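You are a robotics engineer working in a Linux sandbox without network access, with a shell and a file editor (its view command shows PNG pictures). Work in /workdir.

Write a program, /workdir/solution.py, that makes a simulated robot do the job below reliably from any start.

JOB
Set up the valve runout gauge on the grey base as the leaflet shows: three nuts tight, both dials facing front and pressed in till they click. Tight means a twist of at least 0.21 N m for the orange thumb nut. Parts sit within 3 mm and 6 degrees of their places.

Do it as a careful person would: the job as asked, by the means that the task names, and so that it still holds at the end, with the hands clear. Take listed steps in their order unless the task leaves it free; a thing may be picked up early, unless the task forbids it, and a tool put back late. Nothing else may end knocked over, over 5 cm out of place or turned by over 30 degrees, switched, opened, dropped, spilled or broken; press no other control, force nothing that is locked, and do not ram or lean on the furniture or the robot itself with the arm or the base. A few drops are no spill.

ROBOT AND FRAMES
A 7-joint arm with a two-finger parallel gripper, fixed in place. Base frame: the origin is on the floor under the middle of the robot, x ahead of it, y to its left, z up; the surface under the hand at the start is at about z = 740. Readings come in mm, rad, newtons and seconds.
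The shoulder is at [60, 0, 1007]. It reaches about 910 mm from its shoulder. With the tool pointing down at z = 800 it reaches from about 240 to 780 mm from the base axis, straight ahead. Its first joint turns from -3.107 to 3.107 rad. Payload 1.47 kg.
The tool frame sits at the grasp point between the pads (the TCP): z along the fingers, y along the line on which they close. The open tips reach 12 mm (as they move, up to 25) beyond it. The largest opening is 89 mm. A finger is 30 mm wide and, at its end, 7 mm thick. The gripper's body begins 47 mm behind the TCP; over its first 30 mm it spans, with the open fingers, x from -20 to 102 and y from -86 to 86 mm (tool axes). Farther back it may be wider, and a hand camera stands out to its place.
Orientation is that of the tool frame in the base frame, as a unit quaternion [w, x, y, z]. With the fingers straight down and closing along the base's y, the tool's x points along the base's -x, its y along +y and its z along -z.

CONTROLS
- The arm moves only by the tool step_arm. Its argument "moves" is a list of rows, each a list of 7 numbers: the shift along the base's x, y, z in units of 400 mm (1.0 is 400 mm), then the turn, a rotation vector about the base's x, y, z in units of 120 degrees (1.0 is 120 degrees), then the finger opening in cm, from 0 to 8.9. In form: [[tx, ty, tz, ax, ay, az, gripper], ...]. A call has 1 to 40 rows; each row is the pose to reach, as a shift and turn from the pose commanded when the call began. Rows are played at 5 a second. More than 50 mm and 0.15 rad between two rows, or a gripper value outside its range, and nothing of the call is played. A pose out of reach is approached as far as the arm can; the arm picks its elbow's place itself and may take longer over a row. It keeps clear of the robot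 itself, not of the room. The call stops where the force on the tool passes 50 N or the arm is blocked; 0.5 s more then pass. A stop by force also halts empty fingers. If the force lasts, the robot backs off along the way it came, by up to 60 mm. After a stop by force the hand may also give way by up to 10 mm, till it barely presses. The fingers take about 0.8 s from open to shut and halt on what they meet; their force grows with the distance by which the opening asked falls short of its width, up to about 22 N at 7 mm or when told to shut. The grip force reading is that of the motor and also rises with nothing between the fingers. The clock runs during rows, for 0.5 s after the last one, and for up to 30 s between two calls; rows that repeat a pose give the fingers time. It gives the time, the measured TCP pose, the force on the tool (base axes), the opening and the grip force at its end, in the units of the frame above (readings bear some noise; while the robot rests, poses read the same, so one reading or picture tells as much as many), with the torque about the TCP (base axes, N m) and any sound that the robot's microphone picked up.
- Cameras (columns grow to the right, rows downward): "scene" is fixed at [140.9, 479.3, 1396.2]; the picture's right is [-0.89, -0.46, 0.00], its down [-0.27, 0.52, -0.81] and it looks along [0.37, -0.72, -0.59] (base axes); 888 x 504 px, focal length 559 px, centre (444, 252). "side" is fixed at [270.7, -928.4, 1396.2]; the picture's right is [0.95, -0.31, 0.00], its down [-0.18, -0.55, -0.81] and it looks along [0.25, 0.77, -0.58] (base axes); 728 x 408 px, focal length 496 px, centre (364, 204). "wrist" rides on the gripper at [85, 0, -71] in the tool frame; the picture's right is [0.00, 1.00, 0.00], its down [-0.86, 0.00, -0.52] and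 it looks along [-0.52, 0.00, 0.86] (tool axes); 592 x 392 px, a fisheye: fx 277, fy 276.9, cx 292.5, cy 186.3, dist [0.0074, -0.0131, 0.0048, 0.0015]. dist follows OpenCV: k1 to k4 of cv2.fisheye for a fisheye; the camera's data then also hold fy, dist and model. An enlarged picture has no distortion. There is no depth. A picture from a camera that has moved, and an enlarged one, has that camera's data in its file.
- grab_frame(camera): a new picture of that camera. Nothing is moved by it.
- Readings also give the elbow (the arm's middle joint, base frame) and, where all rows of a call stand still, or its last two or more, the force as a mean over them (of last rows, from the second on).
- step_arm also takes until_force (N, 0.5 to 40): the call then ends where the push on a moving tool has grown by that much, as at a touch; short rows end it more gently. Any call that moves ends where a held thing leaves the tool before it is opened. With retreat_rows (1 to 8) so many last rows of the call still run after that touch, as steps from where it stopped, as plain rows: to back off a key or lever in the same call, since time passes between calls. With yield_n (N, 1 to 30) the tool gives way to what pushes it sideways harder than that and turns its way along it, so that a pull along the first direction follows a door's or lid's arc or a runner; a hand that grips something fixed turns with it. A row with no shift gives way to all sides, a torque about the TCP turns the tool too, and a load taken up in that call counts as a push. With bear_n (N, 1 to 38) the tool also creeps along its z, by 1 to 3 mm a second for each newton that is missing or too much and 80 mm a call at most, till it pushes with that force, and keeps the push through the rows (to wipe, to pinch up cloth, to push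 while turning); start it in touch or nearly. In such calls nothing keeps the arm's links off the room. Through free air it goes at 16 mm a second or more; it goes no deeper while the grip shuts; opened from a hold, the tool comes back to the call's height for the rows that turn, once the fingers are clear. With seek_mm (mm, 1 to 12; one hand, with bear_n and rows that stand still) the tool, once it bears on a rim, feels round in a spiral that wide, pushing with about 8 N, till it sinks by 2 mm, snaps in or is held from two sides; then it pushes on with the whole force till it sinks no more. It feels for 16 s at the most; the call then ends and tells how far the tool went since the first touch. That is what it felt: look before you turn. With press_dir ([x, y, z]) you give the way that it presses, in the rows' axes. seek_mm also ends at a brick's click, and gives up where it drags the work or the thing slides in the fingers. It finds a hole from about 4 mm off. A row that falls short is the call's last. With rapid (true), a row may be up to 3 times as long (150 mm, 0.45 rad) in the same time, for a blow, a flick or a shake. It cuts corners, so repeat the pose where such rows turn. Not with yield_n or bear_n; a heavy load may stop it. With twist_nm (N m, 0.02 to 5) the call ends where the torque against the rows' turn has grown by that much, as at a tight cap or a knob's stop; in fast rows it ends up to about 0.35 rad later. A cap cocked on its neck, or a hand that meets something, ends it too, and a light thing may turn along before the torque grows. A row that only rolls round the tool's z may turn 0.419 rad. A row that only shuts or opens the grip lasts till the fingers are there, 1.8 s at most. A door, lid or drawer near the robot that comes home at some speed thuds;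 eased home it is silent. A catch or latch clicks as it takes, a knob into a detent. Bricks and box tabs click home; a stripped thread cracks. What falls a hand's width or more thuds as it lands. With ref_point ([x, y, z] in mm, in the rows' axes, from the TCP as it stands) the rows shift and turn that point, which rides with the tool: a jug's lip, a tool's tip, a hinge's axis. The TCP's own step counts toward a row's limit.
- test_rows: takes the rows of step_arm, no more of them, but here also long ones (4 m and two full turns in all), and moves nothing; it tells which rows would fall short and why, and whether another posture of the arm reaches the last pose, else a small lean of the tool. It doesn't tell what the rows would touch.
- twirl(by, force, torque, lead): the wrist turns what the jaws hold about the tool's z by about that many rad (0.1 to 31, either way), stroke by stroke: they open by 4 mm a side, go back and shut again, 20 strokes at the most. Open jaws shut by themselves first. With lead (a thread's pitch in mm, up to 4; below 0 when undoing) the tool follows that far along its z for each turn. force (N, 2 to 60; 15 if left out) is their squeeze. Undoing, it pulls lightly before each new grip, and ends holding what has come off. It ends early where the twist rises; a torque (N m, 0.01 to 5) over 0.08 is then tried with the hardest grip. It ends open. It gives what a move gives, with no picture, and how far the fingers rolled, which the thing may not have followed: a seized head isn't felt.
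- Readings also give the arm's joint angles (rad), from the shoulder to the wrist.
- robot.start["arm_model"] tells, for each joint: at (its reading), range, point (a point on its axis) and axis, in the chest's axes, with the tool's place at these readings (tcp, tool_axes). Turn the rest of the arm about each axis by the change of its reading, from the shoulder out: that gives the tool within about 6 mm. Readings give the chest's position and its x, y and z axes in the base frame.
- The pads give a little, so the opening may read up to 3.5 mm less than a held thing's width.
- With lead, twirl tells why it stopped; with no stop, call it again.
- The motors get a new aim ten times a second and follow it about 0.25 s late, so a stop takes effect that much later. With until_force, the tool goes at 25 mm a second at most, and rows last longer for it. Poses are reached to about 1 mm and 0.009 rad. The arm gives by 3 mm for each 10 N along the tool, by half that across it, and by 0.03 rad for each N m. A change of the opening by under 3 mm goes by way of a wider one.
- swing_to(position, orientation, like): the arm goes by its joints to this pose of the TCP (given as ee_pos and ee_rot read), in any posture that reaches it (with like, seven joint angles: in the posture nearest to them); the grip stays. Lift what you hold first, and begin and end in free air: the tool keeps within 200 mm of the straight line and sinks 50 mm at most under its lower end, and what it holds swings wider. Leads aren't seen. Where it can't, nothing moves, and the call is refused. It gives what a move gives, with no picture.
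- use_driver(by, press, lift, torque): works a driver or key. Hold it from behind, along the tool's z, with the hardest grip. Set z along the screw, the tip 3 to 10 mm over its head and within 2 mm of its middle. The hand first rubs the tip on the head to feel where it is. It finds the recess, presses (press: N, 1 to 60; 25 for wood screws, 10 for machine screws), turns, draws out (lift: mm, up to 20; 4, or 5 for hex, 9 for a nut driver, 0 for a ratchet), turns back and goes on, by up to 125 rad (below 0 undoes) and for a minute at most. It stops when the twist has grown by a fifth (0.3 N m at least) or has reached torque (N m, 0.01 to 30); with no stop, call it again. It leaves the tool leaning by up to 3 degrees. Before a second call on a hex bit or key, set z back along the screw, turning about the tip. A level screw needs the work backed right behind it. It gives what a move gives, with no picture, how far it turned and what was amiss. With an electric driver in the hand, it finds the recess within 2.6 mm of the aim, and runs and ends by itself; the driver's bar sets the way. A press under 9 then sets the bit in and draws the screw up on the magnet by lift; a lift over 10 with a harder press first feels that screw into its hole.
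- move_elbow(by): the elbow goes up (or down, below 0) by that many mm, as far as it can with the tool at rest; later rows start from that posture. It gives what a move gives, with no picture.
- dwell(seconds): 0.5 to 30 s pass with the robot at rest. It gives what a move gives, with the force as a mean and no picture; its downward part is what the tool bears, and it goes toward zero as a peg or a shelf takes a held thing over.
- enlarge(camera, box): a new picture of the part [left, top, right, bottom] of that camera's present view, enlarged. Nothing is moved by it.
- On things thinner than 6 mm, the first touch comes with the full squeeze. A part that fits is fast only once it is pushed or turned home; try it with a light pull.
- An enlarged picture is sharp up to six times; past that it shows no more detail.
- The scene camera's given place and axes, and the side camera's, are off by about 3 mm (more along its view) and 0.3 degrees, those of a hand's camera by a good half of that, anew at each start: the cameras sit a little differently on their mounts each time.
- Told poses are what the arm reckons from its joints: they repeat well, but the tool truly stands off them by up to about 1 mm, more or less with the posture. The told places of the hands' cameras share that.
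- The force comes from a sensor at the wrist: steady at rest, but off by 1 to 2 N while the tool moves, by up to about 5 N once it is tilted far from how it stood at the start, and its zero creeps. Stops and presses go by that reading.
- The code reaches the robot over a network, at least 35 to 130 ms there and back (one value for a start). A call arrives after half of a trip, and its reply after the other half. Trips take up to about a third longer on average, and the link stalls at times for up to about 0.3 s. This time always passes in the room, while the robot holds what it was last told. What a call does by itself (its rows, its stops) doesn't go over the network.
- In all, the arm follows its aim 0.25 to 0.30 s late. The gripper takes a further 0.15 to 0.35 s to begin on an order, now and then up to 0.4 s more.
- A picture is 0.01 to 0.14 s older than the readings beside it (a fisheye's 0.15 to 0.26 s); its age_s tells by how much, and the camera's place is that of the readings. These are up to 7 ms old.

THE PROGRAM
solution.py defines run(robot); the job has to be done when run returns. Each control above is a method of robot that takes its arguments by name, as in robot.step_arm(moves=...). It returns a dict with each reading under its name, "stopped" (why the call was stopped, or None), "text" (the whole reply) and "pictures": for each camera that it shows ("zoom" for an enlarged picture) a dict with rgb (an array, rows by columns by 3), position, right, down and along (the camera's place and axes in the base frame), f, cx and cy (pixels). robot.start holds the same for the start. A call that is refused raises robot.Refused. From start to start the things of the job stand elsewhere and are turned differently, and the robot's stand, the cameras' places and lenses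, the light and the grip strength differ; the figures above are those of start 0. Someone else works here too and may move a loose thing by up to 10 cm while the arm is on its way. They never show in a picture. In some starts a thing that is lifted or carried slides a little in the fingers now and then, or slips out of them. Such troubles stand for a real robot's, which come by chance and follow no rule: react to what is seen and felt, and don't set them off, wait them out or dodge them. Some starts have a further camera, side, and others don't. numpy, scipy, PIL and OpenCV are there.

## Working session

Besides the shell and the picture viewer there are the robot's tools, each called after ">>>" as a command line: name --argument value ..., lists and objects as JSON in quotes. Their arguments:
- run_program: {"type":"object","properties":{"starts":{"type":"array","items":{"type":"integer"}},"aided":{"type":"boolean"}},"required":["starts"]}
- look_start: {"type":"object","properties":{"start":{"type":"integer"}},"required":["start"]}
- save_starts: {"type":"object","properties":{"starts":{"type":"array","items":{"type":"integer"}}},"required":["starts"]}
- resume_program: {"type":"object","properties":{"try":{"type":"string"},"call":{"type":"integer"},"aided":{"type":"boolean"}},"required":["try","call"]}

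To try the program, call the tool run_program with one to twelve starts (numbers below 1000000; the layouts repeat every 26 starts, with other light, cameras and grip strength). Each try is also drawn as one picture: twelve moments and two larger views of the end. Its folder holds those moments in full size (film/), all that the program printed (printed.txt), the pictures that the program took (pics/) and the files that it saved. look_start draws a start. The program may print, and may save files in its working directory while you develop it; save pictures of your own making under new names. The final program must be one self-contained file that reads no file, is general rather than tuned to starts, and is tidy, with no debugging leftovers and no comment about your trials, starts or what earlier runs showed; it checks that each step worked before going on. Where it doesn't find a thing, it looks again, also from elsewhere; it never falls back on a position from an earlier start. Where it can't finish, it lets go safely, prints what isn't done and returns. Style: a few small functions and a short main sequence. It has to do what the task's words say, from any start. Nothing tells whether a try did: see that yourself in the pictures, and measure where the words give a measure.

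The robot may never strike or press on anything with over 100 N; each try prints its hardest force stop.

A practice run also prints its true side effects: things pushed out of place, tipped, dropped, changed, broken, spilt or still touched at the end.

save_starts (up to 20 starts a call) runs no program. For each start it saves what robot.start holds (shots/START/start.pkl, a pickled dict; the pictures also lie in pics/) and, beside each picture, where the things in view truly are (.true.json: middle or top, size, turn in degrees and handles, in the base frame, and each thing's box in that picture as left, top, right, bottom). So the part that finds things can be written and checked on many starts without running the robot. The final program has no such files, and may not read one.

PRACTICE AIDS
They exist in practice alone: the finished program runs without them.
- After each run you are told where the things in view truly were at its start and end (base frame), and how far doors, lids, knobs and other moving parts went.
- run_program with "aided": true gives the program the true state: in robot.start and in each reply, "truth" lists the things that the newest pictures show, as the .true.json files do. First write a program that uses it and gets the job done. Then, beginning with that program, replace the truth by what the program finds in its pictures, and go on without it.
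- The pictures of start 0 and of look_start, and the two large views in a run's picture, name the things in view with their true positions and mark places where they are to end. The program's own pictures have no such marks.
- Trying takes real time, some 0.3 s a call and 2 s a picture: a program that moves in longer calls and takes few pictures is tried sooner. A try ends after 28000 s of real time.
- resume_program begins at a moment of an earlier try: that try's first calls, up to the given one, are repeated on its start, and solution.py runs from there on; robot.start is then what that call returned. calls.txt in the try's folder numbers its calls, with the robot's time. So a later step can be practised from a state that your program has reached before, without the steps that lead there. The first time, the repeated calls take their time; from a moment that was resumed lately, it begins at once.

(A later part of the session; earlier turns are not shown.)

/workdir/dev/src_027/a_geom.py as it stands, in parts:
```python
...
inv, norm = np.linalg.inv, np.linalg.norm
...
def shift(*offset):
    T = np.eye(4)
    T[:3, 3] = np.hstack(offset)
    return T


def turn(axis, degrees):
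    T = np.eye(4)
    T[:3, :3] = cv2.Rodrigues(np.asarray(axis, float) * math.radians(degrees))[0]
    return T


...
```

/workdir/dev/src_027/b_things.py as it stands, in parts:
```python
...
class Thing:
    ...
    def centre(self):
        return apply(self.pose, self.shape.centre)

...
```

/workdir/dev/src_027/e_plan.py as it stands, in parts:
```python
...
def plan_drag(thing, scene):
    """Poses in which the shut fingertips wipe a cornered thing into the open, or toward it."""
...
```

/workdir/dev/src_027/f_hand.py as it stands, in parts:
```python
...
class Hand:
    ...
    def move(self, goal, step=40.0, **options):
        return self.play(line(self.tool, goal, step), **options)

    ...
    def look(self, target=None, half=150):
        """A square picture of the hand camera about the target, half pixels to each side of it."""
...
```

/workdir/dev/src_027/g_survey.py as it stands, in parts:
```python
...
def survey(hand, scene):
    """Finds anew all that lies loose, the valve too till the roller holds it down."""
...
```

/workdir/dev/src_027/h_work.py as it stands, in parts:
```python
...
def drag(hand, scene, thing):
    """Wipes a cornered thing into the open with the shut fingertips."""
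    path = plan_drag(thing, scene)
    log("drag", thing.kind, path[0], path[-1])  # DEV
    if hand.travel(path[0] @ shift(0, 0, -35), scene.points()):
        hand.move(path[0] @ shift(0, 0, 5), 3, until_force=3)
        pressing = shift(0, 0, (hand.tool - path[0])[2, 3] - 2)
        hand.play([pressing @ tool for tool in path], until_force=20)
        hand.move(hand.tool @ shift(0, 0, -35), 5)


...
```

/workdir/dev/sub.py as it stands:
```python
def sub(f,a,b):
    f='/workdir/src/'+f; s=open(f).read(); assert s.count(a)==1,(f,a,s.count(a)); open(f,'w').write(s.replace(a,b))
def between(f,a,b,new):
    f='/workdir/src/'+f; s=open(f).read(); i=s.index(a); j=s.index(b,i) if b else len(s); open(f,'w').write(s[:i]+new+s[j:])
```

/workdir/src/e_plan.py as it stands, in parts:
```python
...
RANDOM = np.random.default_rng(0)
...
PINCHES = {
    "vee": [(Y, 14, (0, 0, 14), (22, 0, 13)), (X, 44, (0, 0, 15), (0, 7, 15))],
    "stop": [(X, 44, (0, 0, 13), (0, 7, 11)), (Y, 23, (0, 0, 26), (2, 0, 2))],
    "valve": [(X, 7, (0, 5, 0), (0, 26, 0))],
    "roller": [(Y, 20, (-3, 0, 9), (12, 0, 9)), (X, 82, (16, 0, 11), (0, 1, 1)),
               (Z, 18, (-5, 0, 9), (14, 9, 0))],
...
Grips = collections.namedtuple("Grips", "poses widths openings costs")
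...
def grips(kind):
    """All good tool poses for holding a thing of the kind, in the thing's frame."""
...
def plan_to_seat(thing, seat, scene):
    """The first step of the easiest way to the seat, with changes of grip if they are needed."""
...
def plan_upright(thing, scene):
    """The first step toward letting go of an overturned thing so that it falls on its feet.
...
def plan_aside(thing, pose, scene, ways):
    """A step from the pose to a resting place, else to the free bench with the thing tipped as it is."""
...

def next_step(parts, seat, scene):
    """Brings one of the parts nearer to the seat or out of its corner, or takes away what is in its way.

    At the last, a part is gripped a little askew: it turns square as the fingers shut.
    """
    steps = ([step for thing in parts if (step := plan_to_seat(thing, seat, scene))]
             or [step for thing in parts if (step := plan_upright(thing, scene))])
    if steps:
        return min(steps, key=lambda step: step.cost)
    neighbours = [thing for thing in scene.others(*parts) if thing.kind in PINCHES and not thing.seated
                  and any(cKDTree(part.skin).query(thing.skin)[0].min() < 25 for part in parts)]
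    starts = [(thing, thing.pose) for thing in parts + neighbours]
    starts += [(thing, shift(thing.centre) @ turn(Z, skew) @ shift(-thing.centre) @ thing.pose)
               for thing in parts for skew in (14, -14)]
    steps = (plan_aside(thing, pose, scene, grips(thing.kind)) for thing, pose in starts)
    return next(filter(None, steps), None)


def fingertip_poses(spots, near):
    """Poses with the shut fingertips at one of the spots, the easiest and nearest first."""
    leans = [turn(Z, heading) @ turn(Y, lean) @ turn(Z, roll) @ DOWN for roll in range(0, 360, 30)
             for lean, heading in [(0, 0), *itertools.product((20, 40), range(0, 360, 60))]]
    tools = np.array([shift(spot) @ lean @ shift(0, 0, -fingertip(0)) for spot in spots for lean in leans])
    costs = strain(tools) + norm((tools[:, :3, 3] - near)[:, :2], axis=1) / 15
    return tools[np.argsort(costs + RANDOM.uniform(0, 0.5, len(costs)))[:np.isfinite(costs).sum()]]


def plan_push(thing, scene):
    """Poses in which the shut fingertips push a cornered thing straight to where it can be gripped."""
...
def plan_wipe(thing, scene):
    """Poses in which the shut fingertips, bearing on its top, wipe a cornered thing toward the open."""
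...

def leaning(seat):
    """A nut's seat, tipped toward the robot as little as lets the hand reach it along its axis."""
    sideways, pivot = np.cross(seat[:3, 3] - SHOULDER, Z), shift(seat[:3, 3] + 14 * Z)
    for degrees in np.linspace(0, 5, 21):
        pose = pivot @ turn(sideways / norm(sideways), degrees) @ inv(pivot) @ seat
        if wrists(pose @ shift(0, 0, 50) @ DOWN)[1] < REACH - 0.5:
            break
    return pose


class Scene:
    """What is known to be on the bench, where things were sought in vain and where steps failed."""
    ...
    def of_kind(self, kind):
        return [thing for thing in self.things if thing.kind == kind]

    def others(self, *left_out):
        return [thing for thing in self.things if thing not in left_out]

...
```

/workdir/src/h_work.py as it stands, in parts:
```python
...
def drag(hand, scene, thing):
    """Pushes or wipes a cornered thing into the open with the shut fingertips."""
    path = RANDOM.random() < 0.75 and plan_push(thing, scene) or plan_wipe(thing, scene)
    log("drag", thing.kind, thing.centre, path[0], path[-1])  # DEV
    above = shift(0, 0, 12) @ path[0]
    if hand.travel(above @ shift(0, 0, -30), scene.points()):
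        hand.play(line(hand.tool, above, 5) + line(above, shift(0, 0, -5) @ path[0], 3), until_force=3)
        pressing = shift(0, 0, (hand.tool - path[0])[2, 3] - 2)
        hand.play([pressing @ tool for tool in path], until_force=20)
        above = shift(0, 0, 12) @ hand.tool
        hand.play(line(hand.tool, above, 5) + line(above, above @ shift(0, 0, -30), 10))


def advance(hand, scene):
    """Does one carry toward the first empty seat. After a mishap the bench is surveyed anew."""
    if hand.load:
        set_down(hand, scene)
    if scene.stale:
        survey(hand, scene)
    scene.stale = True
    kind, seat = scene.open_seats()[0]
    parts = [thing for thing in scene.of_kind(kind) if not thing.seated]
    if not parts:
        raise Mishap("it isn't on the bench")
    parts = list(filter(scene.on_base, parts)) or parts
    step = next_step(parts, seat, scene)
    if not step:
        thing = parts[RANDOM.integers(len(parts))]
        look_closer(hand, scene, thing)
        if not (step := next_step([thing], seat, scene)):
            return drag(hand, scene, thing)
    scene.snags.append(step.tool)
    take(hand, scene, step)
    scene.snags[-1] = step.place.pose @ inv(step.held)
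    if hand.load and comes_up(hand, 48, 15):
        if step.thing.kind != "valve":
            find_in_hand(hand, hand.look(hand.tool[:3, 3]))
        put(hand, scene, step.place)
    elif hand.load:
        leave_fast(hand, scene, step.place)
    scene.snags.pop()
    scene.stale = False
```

```bash
cd /workdir/dev; python3 - <<'EOF'
from sub import *
old=open('src_027/e_plan.py').read()
keep=old[old.index('def fingertip_poses'):old.index('def leaning')]
between('e_plan.py','def next_step(','def leaning','''def next_step(parts, seat, scene):
    """The easiest step that brings one of the parts nearer to the seat."""
    steps = ([step for thing in parts if (step := plan_to_seat(thing, seat, scene))]
             or [step for thing in parts if (step := plan_upright(thing, scene))])
    return min(steps, key=lambda step: step.cost, default=None)


def freeing_step(part, scene):
    """A step that takes the part out of its corner, or takes away what is in its way.

    At the last, the part is gripped a little askew: it turns square as the fingers shut.
    """
    neighbours = [thing for thing in scene.others(part) if thing.kind in PINCHES and not thing.seated
                  and cKDTree(part.skin).query(thing.skin)[0].min() < 25]
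    starts = [(thing, thing.pose) for thing in (part, *neighbours)]
    starts += [(part, shift(part.centre) @ turn(Z, skew) @ shift(-part.centre) @ part.pose)
               for skew in (14, -14)]
    steps = (plan_aside(thing, pose, scene, grips(thing.kind)) for thing, pose in starts)
    return next(filter(None, steps), None)


'''+keep)
sub('h_work.py','''    """Pushes or wipes a cornered thing into the open with the shut fingertips."""
    path = RANDOM.random() < 0.75 and plan_push(thing, scene) or plan_wipe(thing, scene)
''','''    """Wipes a cornered thing into the open with the shut fingertips."""
    path = plan_drag(thing, scene)
''')
sub('h_work.py','''        if not (step := next_step([thing], seat, scene)):
            return drag(hand, scene, thing)
''','''        step = next_step([thing], seat, scene) or freeing_step(thing, scene)
        if not step:
            return drag(hand, scene, thing)
''')
EOF
diff src_027/e_plan.py ../src/e_plan.py; diff src_027/h_work.py ../src/h_work.py; cat x_drop2.py; cat build.py
```

```text
193,195c193,195
< def plan_aside(thing, scene, ways):
<     """A step to a resting place, else to the free bench with the thing tipped as it is."""
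<     spot, lie = free_spot(thing, scene), laid(thing.kind, shift(-thing.pose[:3, 3]) @ thing.pose)
---
> def plan_aside(thing, pose, scene, ways):
>     """A step from the pose to a resting place, else to the free bench with the thing tipped as it is."""
>     spot, lie = free_spot(thing, scene), laid(thing.kind, shift(-pose[:3, 3]) @ pose)
197c197
<     steps = (first_step(thing, ways, [Place(thing.pose)] + ends, [False] + [True] * len(ends), scene)
---
>     steps = (first_step(thing, ways, [Place(pose)] + ends, [False] + [True] * len(ends), scene)
203c203
<     """Brings one of the parts nearer to the seat or out of its corner, or takes away what is in its way."""
---
>     """The easiest step that brings one of the parts nearer to the seat."""
206,213c206,220
<     if steps:
<         return min(steps, key=lambda step: step.cost)
<     close = lambda thing, others: any(
<         cKDTree(other.skin).query(thing.skin)[0].min() < 25 for other in others if other is not thing)
<     crowd = [thing for thing in parts if close(thing, scene.things)]
<     crowd += [thing for thing in scene.others(*parts)
<               if thing.kind in PINCHES and not thing.seated and close(thing, parts)]
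<     return next(filter(None, (plan_aside(thing, scene, grips(thing.kind)) for thing in crowd)), None)
---
>     return min(steps, key=lambda step: step.cost, default=None)
> 
> 
> def freeing_step(part, scene):
>     """A step that takes the part out of its corner, or takes away what is in its way.
> 
>     At the last, the part is gripped a little askew: it turns square as the fingers shut.
>     """
>     neighbours = [thing for thing in scene.others(part) if thing.kind in PINCHES and not thing.seated
>                   and cKDTree(part.skin).query(thing.skin)[0].min() < 25]
>     starts = [(thing, thing.pose) for thing in (part, *neighbours)]
>     starts += [(part, shift(part.centre) @ turn(Z, skew) @ shift(-part.centre) @ part.pose)
>                for skew in (14, -14)]
>     steps = (plan_aside(thing, pose, scene, grips(thing.kind)) for thing, pose in starts)
>     return next(filter(None, steps), None)
270c270
<     step = plan_aside(thing, scene, Grips(inv(held)[None], *np.array([[width], [opening], [0]])))
---
>     step = plan_aside(thing, thing.pose, scene, Grips(inv(held)[None], *np.array([[width], [opening], [0]])))
281a282,298
> def look_closer(hand, scene, thing):
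>     """Sees a thing from three sides, and tries whether it is tipped otherwise than it seemed."""
>     views, others = [], scene.others(thing)
>     for aside in (-400, 0, 400):
>         hand.travel(best_viewpoint(thing.centre, 290, (350, thing.centre[1] + aside)), scene.points(), 89)
>         views.append(hand.look(thing.centre))
>     sure, pose = first = judge(thing.kind, thing.pose, views, others, FLAT)
>     for jolts in RANDOM.normal((0, 0, 2, 0, 0, 0), (3, 3, 4, 0.35, 0.35, 0.1), (3, 50, 6)):
>         centre = shift(apply(pose, thing.shape.centre))
>         sure, pose = ranked([(sure, pose)] + [
>             judge(thing.kind, nudged(centre, jolt) @ inv(centre) @ pose, views, others, PROPPED)
>             for jolt in jolts])[0]
>     log("closer", thing.kind, first[0], sure, thing.pose, pose, draw=[(thing.shape, pose)])  # DEV
>     if sure > max(first[0] + 0.06, 0.8):
>         thing.pose = pose
> 
> 
285,287c302,305
<     log("drag", thing.kind, path[0], path[-1])  # DEV
<     if hand.travel(path[0] @ shift(0, 0, -35), scene.points()):
<         hand.move(path[0] @ shift(0, 0, 5), 3, until_force=3)
---
>     log("drag", thing.kind, thing.centre, path[0], path[-1])  # DEV
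>     above = shift(0, 0, 12) @ path[0]
>     if hand.travel(above @ shift(0, 0, -30), scene.points()):
>         hand.play(line(hand.tool, above, 5) + line(above, shift(0, 0, -5) @ path[0], 3), until_force=3)
290c308,309
<         hand.move(hand.tool @ shift(0, 0, -35), 5)
---
>         above = shift(0, 0, 12) @ hand.tool
>         hand.play(line(hand.tool, above, 5) + line(above, above @ shift(0, 0, -30), 10))
307c326,330
<         return drag(hand, scene, parts[RANDOM.integers(len(parts))])
---
>         thing = parts[RANDOM.integers(len(parts))]
>         look_closer(hand, scene, thing)
>         step = next_step([thing], seat, scene) or freeing_step(thing, scene)
>         if not step:
>             return drag(hand, scene, thing)


# ---- dev: lets go of parts at a random moment of a carry
_line_up, _rng, _left = line_up, np.random.default_rng(), [4]
def line_up(hand, scene, place, margin):
    if _left[0] and margin > 0.1 and _rng.random() < 0.2:
        play = hand.play
        def leaky(poses, rest=0, **k):
            poses = list(poses)
            if len(poses) < 8 or k: return play(poses, rest, **k)
            if len(poses) > 36: play(poses[:-30]); poses = poses[-30:]
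            cut = int(_rng.integers(0, len(poses) - 2)); poses = (poses + poses[-1:] * 3)[:cut + 6]
            scale = np.repeat([400, math.radians(120)], 3); w = hand.load.width
            rows = [[*map(float, difference(T, hand.tool) / scale), 0 if i < cut else min(w + 14, 89) / 10] for i, T in enumerate(poses)]
            hand.load = None; del hand.play; _left[0] -= 1
            hand.note(hand.robot.step_arm(moves=rows)); hand.opening = min(w + 14, 89)
            raise Mishap('DROPPED ON PURPOSE')
        hand.play = leaky
    try: return _line_up(hand, scene, place, margin)
    finally: hand.__dict__.pop('play', None)
#!/usr/bin/env python3
# build.py            -> final program;  build.py dev [run_folder index] [limit=N] [extra=file]
import sys,glob,pickle,base64,subprocess
src=''.join(open(f).read() for f in sorted(glob.glob('/workdir/src/*.py')))
opts=dict(a.split('=') for a in sys.argv[1:] if '=' in a); args=[a for a in sys.argv[1:] if '=' not in a]
if args:
    state=None
    if len(args)>1:
        st=pickle.load(open(glob.glob(f'/workdir/runs/{args[1]}*')[0]+'/states.pkl','rb'))[int(args[2])]; state=base64.b64encode(pickle.dumps(st)); print('resume at call',st['call'])
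    if 'extra' in opts: src+=open(opts['extra']).read()
    src+=open('/workdir/dev/m_dev.py').read()+f'STATE={state!r}\nLIMIT={opts.get("limit",99)}\n'
else:
    src=''.join(l for l in src.splitlines(True) if not l.rstrip().endswith('# DEV'))
open('/workdir/solution.py','w').write(src)
subprocess.run(['python3','-B','-c','import solution'],cwd='/workdir')
```

```bash
cd /workdir/dev; python3 - <<'EOF'
from sub import *
sub('h_work.py','''    step = plan_aside(thing, thing.pose, scene, Grips(inv(held)[None], *np.array([[width], [opening], [0]])))
''','''    same_grip = Grips(inv(held)[None], *np.array([[width], [opening], [0]]))
    step = plan_aside(thing, thing.pose, scene, same_grip)
''')
EOF
cat > x_far.py <<'EOF'


# ---- dev: only frees the farthest part, then tries a drag on it
_advance0, _open, _far = advance, Scene.open_seats, {}
def advance(hand, scene):
    if scene.stale: survey(hand, scene); scene.stale = False
    if not _far:
        _far.update(kind=max((t for t in scene.things if t.kind in ("stop", "dial")), key=lambda t: t.centre[0]).kind, n=0)
        Scene.open_seats = lambda s: [x for x in _open(s) if x[0] == _far["kind"]]
    _far["n"] += 1
    parts = sorted(scene.of_kind(_far["kind"]), key=lambda t: -t.centre[0])
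    if _far["n"] > 1 and parts[0].centre[0] < 720 or _far["n"] > 3:
        thing = min(parts, key=lambda t: t.centre[0])
        drag(hand, scene, thing); hand.move(shift(0, 0, 60) @ hand.tool); hand.look(thing.centre); raise RuntimeError("done")
    for t in parts[1:]: t.seated = True
    try: _advance0(hand, scene)
    finally:
        for t in parts[1:]: t.seated = False
EOF
cd ..; python3 dev/build.py dev extra=dev/x_far.py
```

```text
(no output)
```

>>> run_program --starts '[44,40]' --aided true

```text
start 44: the program ran to its end; ended at 280 s after 115 calls; force stops 0; side effects: none; picture: runs/028_start44/film.png
truly, at the start (base frame, mm): blue vee block middle [759.0, 227.0, 755.0], turned 7.0 degrees; blue vee block middle [443.0, -160.0, 755.0], turned -178.0 degrees; red end stop middle [843.0, 226.0, 759.0], turned -164.0 degrees; master valve middle [699.0, 157.0, 765.0], turned -83.0 degrees; yellow roller arm middle [529.0, 275.0, 751.0], turned -119.0 degrees; tall black spacer middle [497.0, 113.0, 773.0], turned -43.0 degrees; green dial arm middle [576.0, 172.0, 747.0], turned -152.0 degrees; short brass spacer middle [408.0, -239.0, 766.0], turned -128.0 degrees; green dial arm middle [381.0, -14.0, 747.0], turned 63.0 degrees; dial indicator middle [487.0, -35.0, 749.0], turned -146.0 degrees; dial indicator middle [589.0, -66.0, 756.0], turned 42.0 degrees; orange thumb nut middle [662.0, -200.0, 748.0], turned -164.0 degrees; orange thumb nut middle [715.0, -273.0, 748.0], turned 113.0 degrees; orange thumb nut middle [737.0, -368.0, 748.0], turned 141.0 degrees; dial holder middle [498.0, -275.0, 763.0], turned -90.0 degrees
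truly, at the end (base frame, mm): blue vee block middle [758.0, 227.0, 755.0], turned 8.0 degrees; blue vee block middle [443.0, -160.0, 755.0], turned -178.0 degrees; red end stop middle [669.0, 324.0, 762.0], turned -81.0 degrees; master valve middle [699.0, 157.0, 765.0], turned -83.0 degrees; yellow roller arm middle [529.0, 275.0, 751.0], turned -119.0 degrees; tall black spacer middle [497.0, 113.0, 773.0], turned -43.0 degrees; green dial arm middle [576.0, 172.0, 747.0], turned -152.0 degrees; short brass spacer middle [408.0, -239.0, 766.0], turned -128.0 degrees; green dial arm middle [381.0, -14.0, 747.0], turned 63.0 degrees; dial indicator middle [487.0, -35.0, 749.0], turned -146.0 degrees; dial indicator middle [589.0, -66.0, 756.0], turned 42.0 degrees; orange thumb nut middle [662.0, -200.0, 748.0], turned -164.0 degrees; orange thumb nut middle [715.0, -273.0, 748.0], turned 113.0 degrees; orange thumb nut middle [737.0, -368.0, 748.0], turned 141.0 degrees; black pivot thumb nut middle [588.0, 332.0, 747.0], turned 90.0 degrees; spring retainer middle [528.0, 332.0, 745.0], turned 90.0 degrees
tool); hand.look(thing.centre); raise RuntimeError("done")
                                                                                               ^^^^^^^^^^^^^^^^^^^^^^^^^^
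RuntimeError: done

start 40: the program ran to its end; ended at 249 s after 97 calls; force stops 0; side effects: none; picture: runs/028_start40/film.png
truly, at the start (base frame, mm): blue vee block middle [386.0, 125.0, 755.0], turned 22.0 degrees; blue vee block middle [438.0, 233.0, 755.0], turned 135.0 degrees; red end stop middle [577.0, 265.0, 759.0], turned 70.0 degrees; master valve middle [662.0, 381.0, 765.0], turned -104.0 degrees; yellow roller arm middle [563.0, 499.0, 751.0], turned -69.0 degrees; tall black spacer middle [516.0, 329.0, 773.0], turned 20.0 degrees; green dial arm middle [516.0, 130.0, 747.0], turned 147.0 degrees; short brass spacer middle [533.0, -118.0, 766.0], turned 25.0 degrees; green dial arm middle [337.0, 404.0, 747.0], turned -136.0 degrees; dial indicator middle [766.0, 139.0, 764.0], turned -34.0 degrees; dial indicator middle [686.0, -164.0, 749.0], turned -30.0 degrees; orange thumb nut middle [698.0, 54.0, 748.0], turned 118.0 degrees; orange thumb nut middle [604.0, -26.0, 748.0], turned 57.0 degrees; orange thumb nut middle [674.0, -69.0, 748.0], turned 93.0 degrees; dial holder middle [498.0, -25.0, 763.0], turned -90.0 degrees; small ring gauge middle [473.0, -165.0, 748.0], turned 90.0 degrees
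truly, at the end (base frame, mm): blue vee block middle [386.0, 125.0, 755.0], turned 22.0 degrees; blue vee block middle [438.0, 233.0, 755.0], turned 135.0 degrees; red end stop middle [577.0, 265.0, 759.0], turned 70.0 degrees; master valve middle [662.0, 381.0, 765.0], turned -104.0 degrees; yellow roller arm middle [563.0, 499.0, 751.0], turned -69.0 degrees; tall black spacer middle [516.0, 329.0, 773.0], turned 20.0 degrees; green dial arm middle [516.0, 130.0, 747.0], turned 147.0 degrees; short brass spacer middle [533.0, -118.0, 766.0], turned 25.0 degrees; green dial arm middle [337.0, 404.0, 747.0], turned -136.0 degrees; dial indicator middle [383.0, -126.0, 749.0], turned 108.0 degrees; dial indicator middle [686.0, -164.0, 749.0], turned -30.0 degrees; orange thumb nut middle [698.0, 54.0, 748.0], turned 118.0 degrees; orange thumb nut middle [604.0, -26.0, 748.0], turned 57.0 degrees; orange thumb nut middle [674.0, -69.0, 748.0], turned 93.0 degrees; small ring gauge middle [473.0, -165.0, 748.0], turned 90.0 degrees; medium ring gauge middle [473.0, -223.0, 748.0], turned 90.0 degrees
tool); hand.look(thing.centre); raise RuntimeError("done")
                                                                                               ^^^^^^^^^^^^^^^^^^^^^^^^^^
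RuntimeError: done
```

```bash
cd /workdir; for s in 44 40; do grep -v "found\|look$" runs/028_start$s/log.txt | awk '$1>=38' | grep -v "step_arm.*gap 8[89]" | cut -c1-200; echo; done
```

```text
40 leaflet <[790.4 -38.9 740. ] [-0.1  1.3  1.2]>
40 clutter 1347
49 closer stop 0.98 0.98 <[842.7 227.5 740. ] [ -0.1  -0.  105.8]> <[842.2 227.9 740.9] [  0.9   1.1 107. ]>
49 plan stop 10.83 steps 1 tested 120 w 44 54.00 polar [-12. -44.  15.] [ 28. -18. 123.] grip [  0. -19.  32.]
50    . step_arm 5  t 123.50 [780.6, 225.9, 879.9] F [0.2, -0.6, 0.0] T [0.07, 0.03, 0.06] gap 54.00 q [ 0.6  0.8 -0.4  1.6 -0.2  0.1  0.6] 
51    . step_arm 5 {'until_force': 12} t 127.40 [780.7, 225.6, 814.6] F [-0.2, -0.8, 0.2] T [0.1, 0.01, 0.09] gap 54.00 q [ 0.6  0.9 -0.4  1.6 -0.2 -0.   0.6] 
52 confirm stop 0.98 [0.24 1.47 -0.11 | -0.01 -0.07 0.95]
53    . step_arm 12 {'until_force': 6} t 130.80 [823.4, 227.7, 772.3] F [0.1, -0.2, 0.4] T [0.01, 0.06, 0.02] gap 54.00 q [ 0.5  1.1 -0.3  1.3 -0.2  0.   0.6] 
54    . step_arm 3  t 132.60 [823.3, 227.6, 772.4] F [-0.2, -0.4, 0.4] T [0.03, 0.02, 0.04] gap 46.10 q [ 0.5  1.1 -0.3  1.3 -0.2  0.   0.6] 
54 gripped 46.10 44 [-0.2 -0.4  0.4] [-0.19 -0.43 0.15 | 0.11 -0.31 -0.22]
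55    . step_arm 13 {'until_force': 15} t 135.80 [823.4, 227.9, 819.8] F [-0.3, -0.3, -1.1] T [0.04, 0.04, 0.03] gap 46.10 q [ 0.5  1.  -0.3  1.4 -0.2  0.1  0.6] 
56 held 0.51 [-0.92 -0.01 -0.79 | -0.01 -1.59 -0.02]
57    . step_arm 1  t 137.30 [824.3, 227.7, 845.6] F [-0.1, -0.5, -1.2] T [0.05, 0.04, 0.05] gap 46.10 q [ 0.5  0.9 -0.3  1.4 -0.2  0.1  0.6] 
58    . step_arm 16  t 139.40 [637.3, 248.9, 845.6] F [0.9, 0.0, 0.3] T [0.02, 0.07, 0.04] gap 0.00 q [0.3 0.4 0.2 2.1 0.2 0.  0.8] stopped in row 8: the held thing left the tool
58 MISHAP it slipped out of the fingers
58 === state 1 stop real 243 MB 251
59    . step_arm 4  t 141.10 [637.6, 248.3, 1005.6] F [-0.1, -0.4, 0.3] T [0.02, -0.01, 0.02] gap 0.00 q [0.3 0.2 0.1 2.  0.2 0.4 0.9] 
84 cand stop 0.63 <[684.6 325.4 740. ] [-0.   0.  11.5]>
108 clutter 1087
108 drag stop [687.22 325.68 759.61] <[681.3 323.7 811.5] [-138.6   80.    -0. ]> <[626.3 278.7 811.5] [-138.6   80.    -0. ]>
109    . step_arm 17  t 266.00 [675.4, 315.2, 929.2] F [-0.2, -0.5, 1.0] T [0.02, -0.04, -0.01] gap 0.00 q [ 0.1  0.6  0.4  1.4 -0.   0.8  1.5] 
110    . step_arm 5 {'until_force': 12} t 270.30 [676.5, 314.8, 851.7] F [-0.4, -0.2, -0.1] T [0.03, -0.07, -0.02] gap 0.00 q [ 0.2  0.7  0.3  1.5 -0.   0.7  1.5] 
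111    . step_arm 12 {'until_force': 3} t 273.20 [681.8, 323.4, 815.4] F [-0.2, -0.7, 0.9] T [0.04, 0.02, 0.01] gap 0.00 q [ 0.2  0.8  0.3  1.5 -0.   0.6  1.5] stopped in row 11: FORCE
112    . step_arm 12 {'until_force': 20} t 276.90 [625.5, 278.6, 813.2] F [-0.2, -0.4, 0.2] T [0.04, -0.05, -0.01] gap 0.00 q [0.1 0.6 0.4 1.8 0.  0.5 1.4] 
113    . step_arm 7  t 279.00 [620.7, 269.6, 853.1] F [-0.2, -0.3, 0.4] T [0.01, -0.04, -0.01] gap 0.00 q [0.  0.5 0.4 1.9 0.1 0.5 1.4] 
114    . step_arm 2  t 280.00 [620.0, 270.0, 912.9] F [0.1, -0.4, -0.2] T [0.05, 0.0, 0.0] gap 0.00 q [0.  0.4 0.4 1.8 0.1 0.7 1.4] 
115 Traceback (most recent call last):
  File "solution.py", line 1824, in run
    try: _run(Spy(robot))
         ~~~~^^^^^^^^^^^^
  File "solution.py", line 1730, in run
    advance(hand, scene)
    ~~~~~~~^^^^^^^^^^^^^
  File "solution.py", line 1802, in advance
    try: _advance(hand, scene); _S['lost'] = 0
         ~~~~~~~~^^^^^^^^^^^^^
  File "solution.py", line 1753, in advance
    drag(hand, scene, thing); hand.move(shift(0, 0, 60) @ hand.tool); hand.look(thing.centre); raise RuntimeError("done")
                                                                                               ^^^^^^^^^^^^^^^^^^^^^^^^^^
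RuntimeError: done
115 end real 464

40 leaflet <[797.2 191.  740.1] [ 0.1 -0.9 -0.9]>
40 clutter 1320
49 closer dial 0.78 0.96 <[776.5 154.  752.3] [-55.9  91.2  44.5]> <[770.7 153.6 759.3] [-31.7 115.2  68.9]>
49 plan dial 15.22 steps 1 tested 236 w 8 18.00 polar [ -6.  -5. 120.] [  8.   0. -24.] grip [-11.  11. -44.]
50    . step_arm 13  t 134.70 [749.1, 125.7, 910.3] F [0.0, -0.3, -0.2] T [0.04, 0.01, 0.01] gap 18.40 q [ 0.5  0.9 -0.5  1.   0.3  1.2  2. ] 
51    . step_arm 5 {'until_force': 12} t 139.20 [747.8, 125.1, 845.2] F [0.2, -0.3, -0.2] T [0.04, 0.04, 0.01] gap 18.40 q [ 0.5  0.9 -0.5  1.1  0.3  1.1  2. ] 
52 confirm dial 0.93 [-0.60 -0.61 0.11 | 0.37 -0.65 -0.30]
53    . step_arm 12 {'until_force': 6} t 142.80 [753.6, 118.6, 786.9] F [-0.2, -0.3, 0.1] T [0.04, -0.02, 0.01] gap 18.40 q [ 0.5  1.  -0.5  1.1  0.3  1.   2. ] 
54    . step_arm 3  t 144.60 [753.4, 118.9, 787.5] F [1.2, -0.9, 0.6] T [0.06, -0.05, -0.08] gap 7.60 q [ 0.5  1.  -0.5  1.1  0.3  1.   2. ] 
54 gripped 7.60 8 [ 1.2 -0.9  0.6] [-0.15 -0.11 0.84 | 0.30 -0.22 -0.37]
55    . step_arm 13 {'until_force': 15} t 147.90 [753.3, 119.0, 835.0] F [0.2, -0.2, -0.9] T [0.0, 0.05, 0.0] gap 7.60 q [ 0.5  0.9 -0.5  1.1  0.3  1.1  2. ] 
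56 held 0.95 [-1.29 0.38 -0.18 | 0.06 0.66 0.18]
57    . step_arm 2  t 149.30 [752.5, 118.7, 909.9] F [0.0, -0.5, -0.6] T [0.05, 0.02, 0.01] gap 7.60 q [ 0.5  0.9 -0.5  1.   0.3  1.2  2. ] 
58    . step_arm 17  t 153.30 [404.4, -86.7, 910.1] F [-0.1, -0.3, -0.6] T [0.06, -0.05, 0.01] gap 7.60 q [ 0.2 -0.3 -0.5  2.5 -0.   0.9 -0.4] 
59    . step_arm 6 {'until_force': 12} t 159.00 [404.6, -87.8, 800.1] F [0.1, -0.2, -0.5] T [0.04, -0.01, 0.02] gap 7.60 q [ 0.3 -0.  -0.6  2.6  0.2  0.6 -0.7] 
60 held 0.76 [0.45 -0.33 -1.03 | -0.02 -0.62 -0.03]
61    . step_arm 3  t 160.60 [403.8, -87.3, 792.3] F [0.0, -0.3, -0.3] T [0.05, -0.03, 0.02] gap 7.60 q [ 0.3 -0.  -0.6  2.6  0.3  0.5 -0.7] 
62    . step_arm 6 {'until_force': 3} t 162.30 [403.8, -88.1, 787.2] F [0.2, 0.1, 0.6] T [0.0, 0.02, 0.0] gap 7.60 q [ 0.3  0.  -0.6  2.6  0.3  0.5 -0.7] stopped in row 6: FORCE
62 lowered [0.32 -0.45 0.11 | 0.25 0.21 -0.07] [0.2 0.4 0.9]
63    . step_arm 3  t 163.90 [403.8, -88.1, 787.2] F [-0.1, 0.0, 0.2] T [0.01, -0.01, 0.0] gap 17.60 q [ 0.3  0.  -0.6  2.6  0.3  0.5 -0.7] 
64    . step_arm 7  t 165.90 [401.6, -96.3, 846.7] F [0.1, -0.3, 0.3] T [0.05, 0.03, 0.01] gap 17.60 q [ 0.2 -0.2 -0.6  2.6  0.   0.7 -0.6] 
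65 inspect 0.67 [0.67 -0.20 -1.86 | -0.34 0.12 0.89]
65 MISHAP it isn't where it was put
65 === state 1 dial real 282 MB 330
66    . step_arm 4  t 167.60 [401.7, -96.4, 1005.4] F [-0.3, 0.0, 0.4] T [0.01, -0.04, 0.01] gap 17.60 q [ 0.2 -0.4 -0.5  2.3 -0.1  1.2 -0.4] 
90 clutter 1341
90 drag dial [380.37 -89.6  748.7 ] <[385.2 -91.2 781.6] [180.   0.   0.]> <[ 385.2 -131.2  781.6] [180.   0.   0.]>
91    . step_arm 21  t 236.60 [383.9, -90.7, 896.5] F [0.0, -0.2, 0.0] T [0.03, 0.01, 0.0] gap 0.00 q [-0.6 -0.4  0.3  2.6  0.1  0.9 -0.4] 
92    . step_arm 5 {'until_force': 12} t 240.70 [386.2, -91.5, 823.4] F [-0.1, -0.2, 0.4] T [0.05, -0.01, 0.0] gap 0.00 q [-0.6 -0.2  0.3  2.7  0.1  0.6 -0.4] 
93    . step_arm 12 {'until_force': 3} t 243.60 [385.0, -90.8, 782.5] F [-0.9, -0.3, 1.0] T [0.08, -0.02, 0.0] gap 0.00 q [-0.6 -0.   0.4  2.7  0.   0.5 -0.3] stopped in row 12: FORCE
94    . step_arm 9 {'until_force': 20} t 246.10 [386.5, -131.5, 782.4] F [-0.3, 2.5, 6.1] T [0.06, 0.07, -0.01] gap 0.00 q [-0.7 -0.   0.3  2.7 -0.   0.5 -0.4] 
95    . step_arm 7  t 248.10 [385.6, -131.5, 823.1] F [0.2, -0.1, 0.1] T [0.02, 0.03, -0.01] gap 0.00 q [-0.7 -0.1  0.3  2.7  0.1  0.6 -0.4] 
96    . step_arm 2  t 249.10 [384.7, -131.5, 882.3] F [0.0, 0.1, 0.1] T [0.0, -0.01, -0.01] gap 0.00 q [-0.6 -0.3  0.3  2.6  0.1  0.8 -0.5] 
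97 Traceback (most recent call last):
  File "solution.py", line 1824, in run
    try: _run(Spy(robot))
         ~~~~^^^^^^^^^^^^
  File "solution.py", line 1730, in run
    advance(hand, scene)
    ~~~~~~~^^^^^^^^^^^^^
  File "solution.py", line 1802, in advance
    try: _advance(hand, scene); _S['lost'] = 0
         ~~~~~~~~^^^^^^^^^^^^^
  File "solution.py", line 1753, in advance
    drag(hand, scene, thing); hand.move(shift(0, 0, 60) @ hand.tool); hand.look(thing.centre); raise RuntimeError("done")
                                                                                               ^^^^^^^^^^^^^^^^^^^^^^^^^^
RuntimeError: done
97 end real 375
```

```bash
cd /workdir && wc -l src/*.py
```

```text
  170 src/a_geom.py
  121 src/b_things.py
  143 src/c_vision.py
  229 src/c_wsearch.py
  124 src/d_arm.py
  314 src/e_plan.py
  140 src/f_hand.py
  134 src/g_survey.py
  342 src/h_work.py
   22 src/z_main.py
 1739 total
```

```bash
cd /workdir && python3 dev/build.py && wc -l solution.py && awk 'length>110' solution.py | head; grep -n "log(\|DEV\|pickle\|open(" solution.py | head; grep -n "def freeing_step" -A75 solution.py
```

```text
1720 solution.py
304:        self.log, self.size = np.log(rgb + 25), np.array(rgb.shape[1::-1])
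995:def freeing_step(part, scene):
996-    """A step that takes the part out of its corner, or takes away what is in its way.
997-
998-    At the last, the part is gripped a little askew: it turns square as the fingers shut.
999-    """
1000-    neighbours = [thing for thing in scene.others(part) if thing.kind in PINCHES and not thing.seated
1001-                  and cKDTree(part.skin).query(thing.skin)[0].min() < 25]
1002-    starts = [(thing, thing.pose) for thing in (part, *neighbours)]
1003-    starts += [(part, shift(part.centre) @ turn(Z, skew) @ shift(-part.centre) @ part.pose)
1004-               for skew in (14, -14)]
1005-    steps = (plan_aside(thing, pose, scene, grips(thing.kind)) for thing, pose in starts)
1006-    return next(filter(None, steps), None)
1007-
1008-
1009-def fingertip_poses(thing):
1010-    """Poses in which the shut fingertips bear on the top of the thing, the easiest first."""
1011-    skin = thing.skin
1012-    tops = thinned(skin[skin[:, 2] > skin[:, 2].max() - 2.5], 12)
1013-    leans = [turn(Z, heading) @ turn(Y, lean) @ turn(Z, roll) @ DOWN for roll in range(0, 360, 30)
1014-             for lean, heading in [(0, 0), *itertools.product((20, 40), range(0, 360, 60))]]
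1015-    tools = np.array([shift(top) @ lean @ shift(0, 0, -fingertip(0)) for top in tops for lean in leans])
1016-    costs = strain(tools) + norm((tools[:, :3, 3] - thing.centre)[:, :2], axis=1) / 15
1017-    return tools[np.argsort(costs + RANDOM.uniform(0, 0.5, len(costs)))[:np.isfinite(costs).sum()]]
1018-
1019-
1020-def level_paths(passable, step=5):
1021-    """Chains of level shifts that are all passable, the shortest first."""
1022-    steps = sorted(itertools.product((-step, 0, step), repeat=2), key=norm)
1023-    queue, seen = [[(0, 0, 0)]], set()
1024-    for path in queue:
1025-        if len(path) > 3:
1026-            yield path
1027-        for dx, dy in steps if len(path) < 40 else ():
1028-            move = (path[-1][0] + dx, path[-1][1] + dy, 0)
1029-            if move not in seen and passable(move):
1030-                queue.append(path + [move])
1031-            seen.add(move)
1032-
1033-
1034-def plan_drag(thing, scene):
1035-    """Poses in which the shut fingertips wipe a cornered thing into the open, or toward it."""
1036-    points, skin = surroundings(scene.points(thing), thing.centre), thing.skin[::5]
1037-    walls, rated = cKDTree(points[points[:, 2] > skin[:, 2].min() + 4]), []
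1038-    clear = lambda tool: strain(tool) + crowding(tool, 0, 0, points) < 9
1039-    struck = functools.cache(lambda move, slack: thing.shape.holds(
1040-        apply(inv(thing.pose), walls.data - move), -slack).sum())
1041-    tools = itertools.islice(filter(clear, fingertip_poses(thing)), 25)
1042-    for slack, tool in itertools.product((2, 5), tools):
1043-        for path in level_paths(lambda move: struck(move, slack) <= struck((0, 0, 0), slack)
1044-                                and clear(shift(move) @ tool)):
1045-            awkward = max(abs(norm(thing.centre + path[-1] - SHOULDER) - 550) - 125, 0)
1046-            free = min(walls.query(skin + path[-1])[0].min(), 25) - awkward / 3
1047-            if free > 22 and len(path) > 8:
1048-                return [shift(move) @ tool for move in path]
1049-            rated.append((free - slack + norm(path[-1]) / 10 + RANDOM.uniform(0, 3), (tool, path)))
1050-    if not rated:
1051-        raise Mishap("the fingers can't get at it")
1052-    tool, path = ranked(rated)[0][1]
1053-    return [shift(move) @ tool for move in path]
1054-
1055-
1056-def leaning(seat):
1057-    """A nut's seat, tipped toward the robot as little as lets the hand reach it along its axis."""
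1058-    sideways, pivot = np.cross(seat[:3, 3] - SHOULDER, Z), shift(seat[:3, 3] + 14 * Z)
1059-    for degrees in np.linspace(0, 5, 21):
1060-        pose = pivot @ turn(sideways / norm(sideways), degrees) @ inv(pivot) @ seat
1061-        if wrists(pose @ shift(0, 0, 50) @ DOWN)[1] < REACH - 0.5:
1062-            break
1063-    return pose
1064-
1065-
1066-class Scene:
1067-    """What is known to be on the bench, where things were sought in vain and where steps failed."""
1068-
1069-    def __init__(self, base):
1070-        self.base, self.things, self.clutter = base, [base], np.zeros((0, 3))
```

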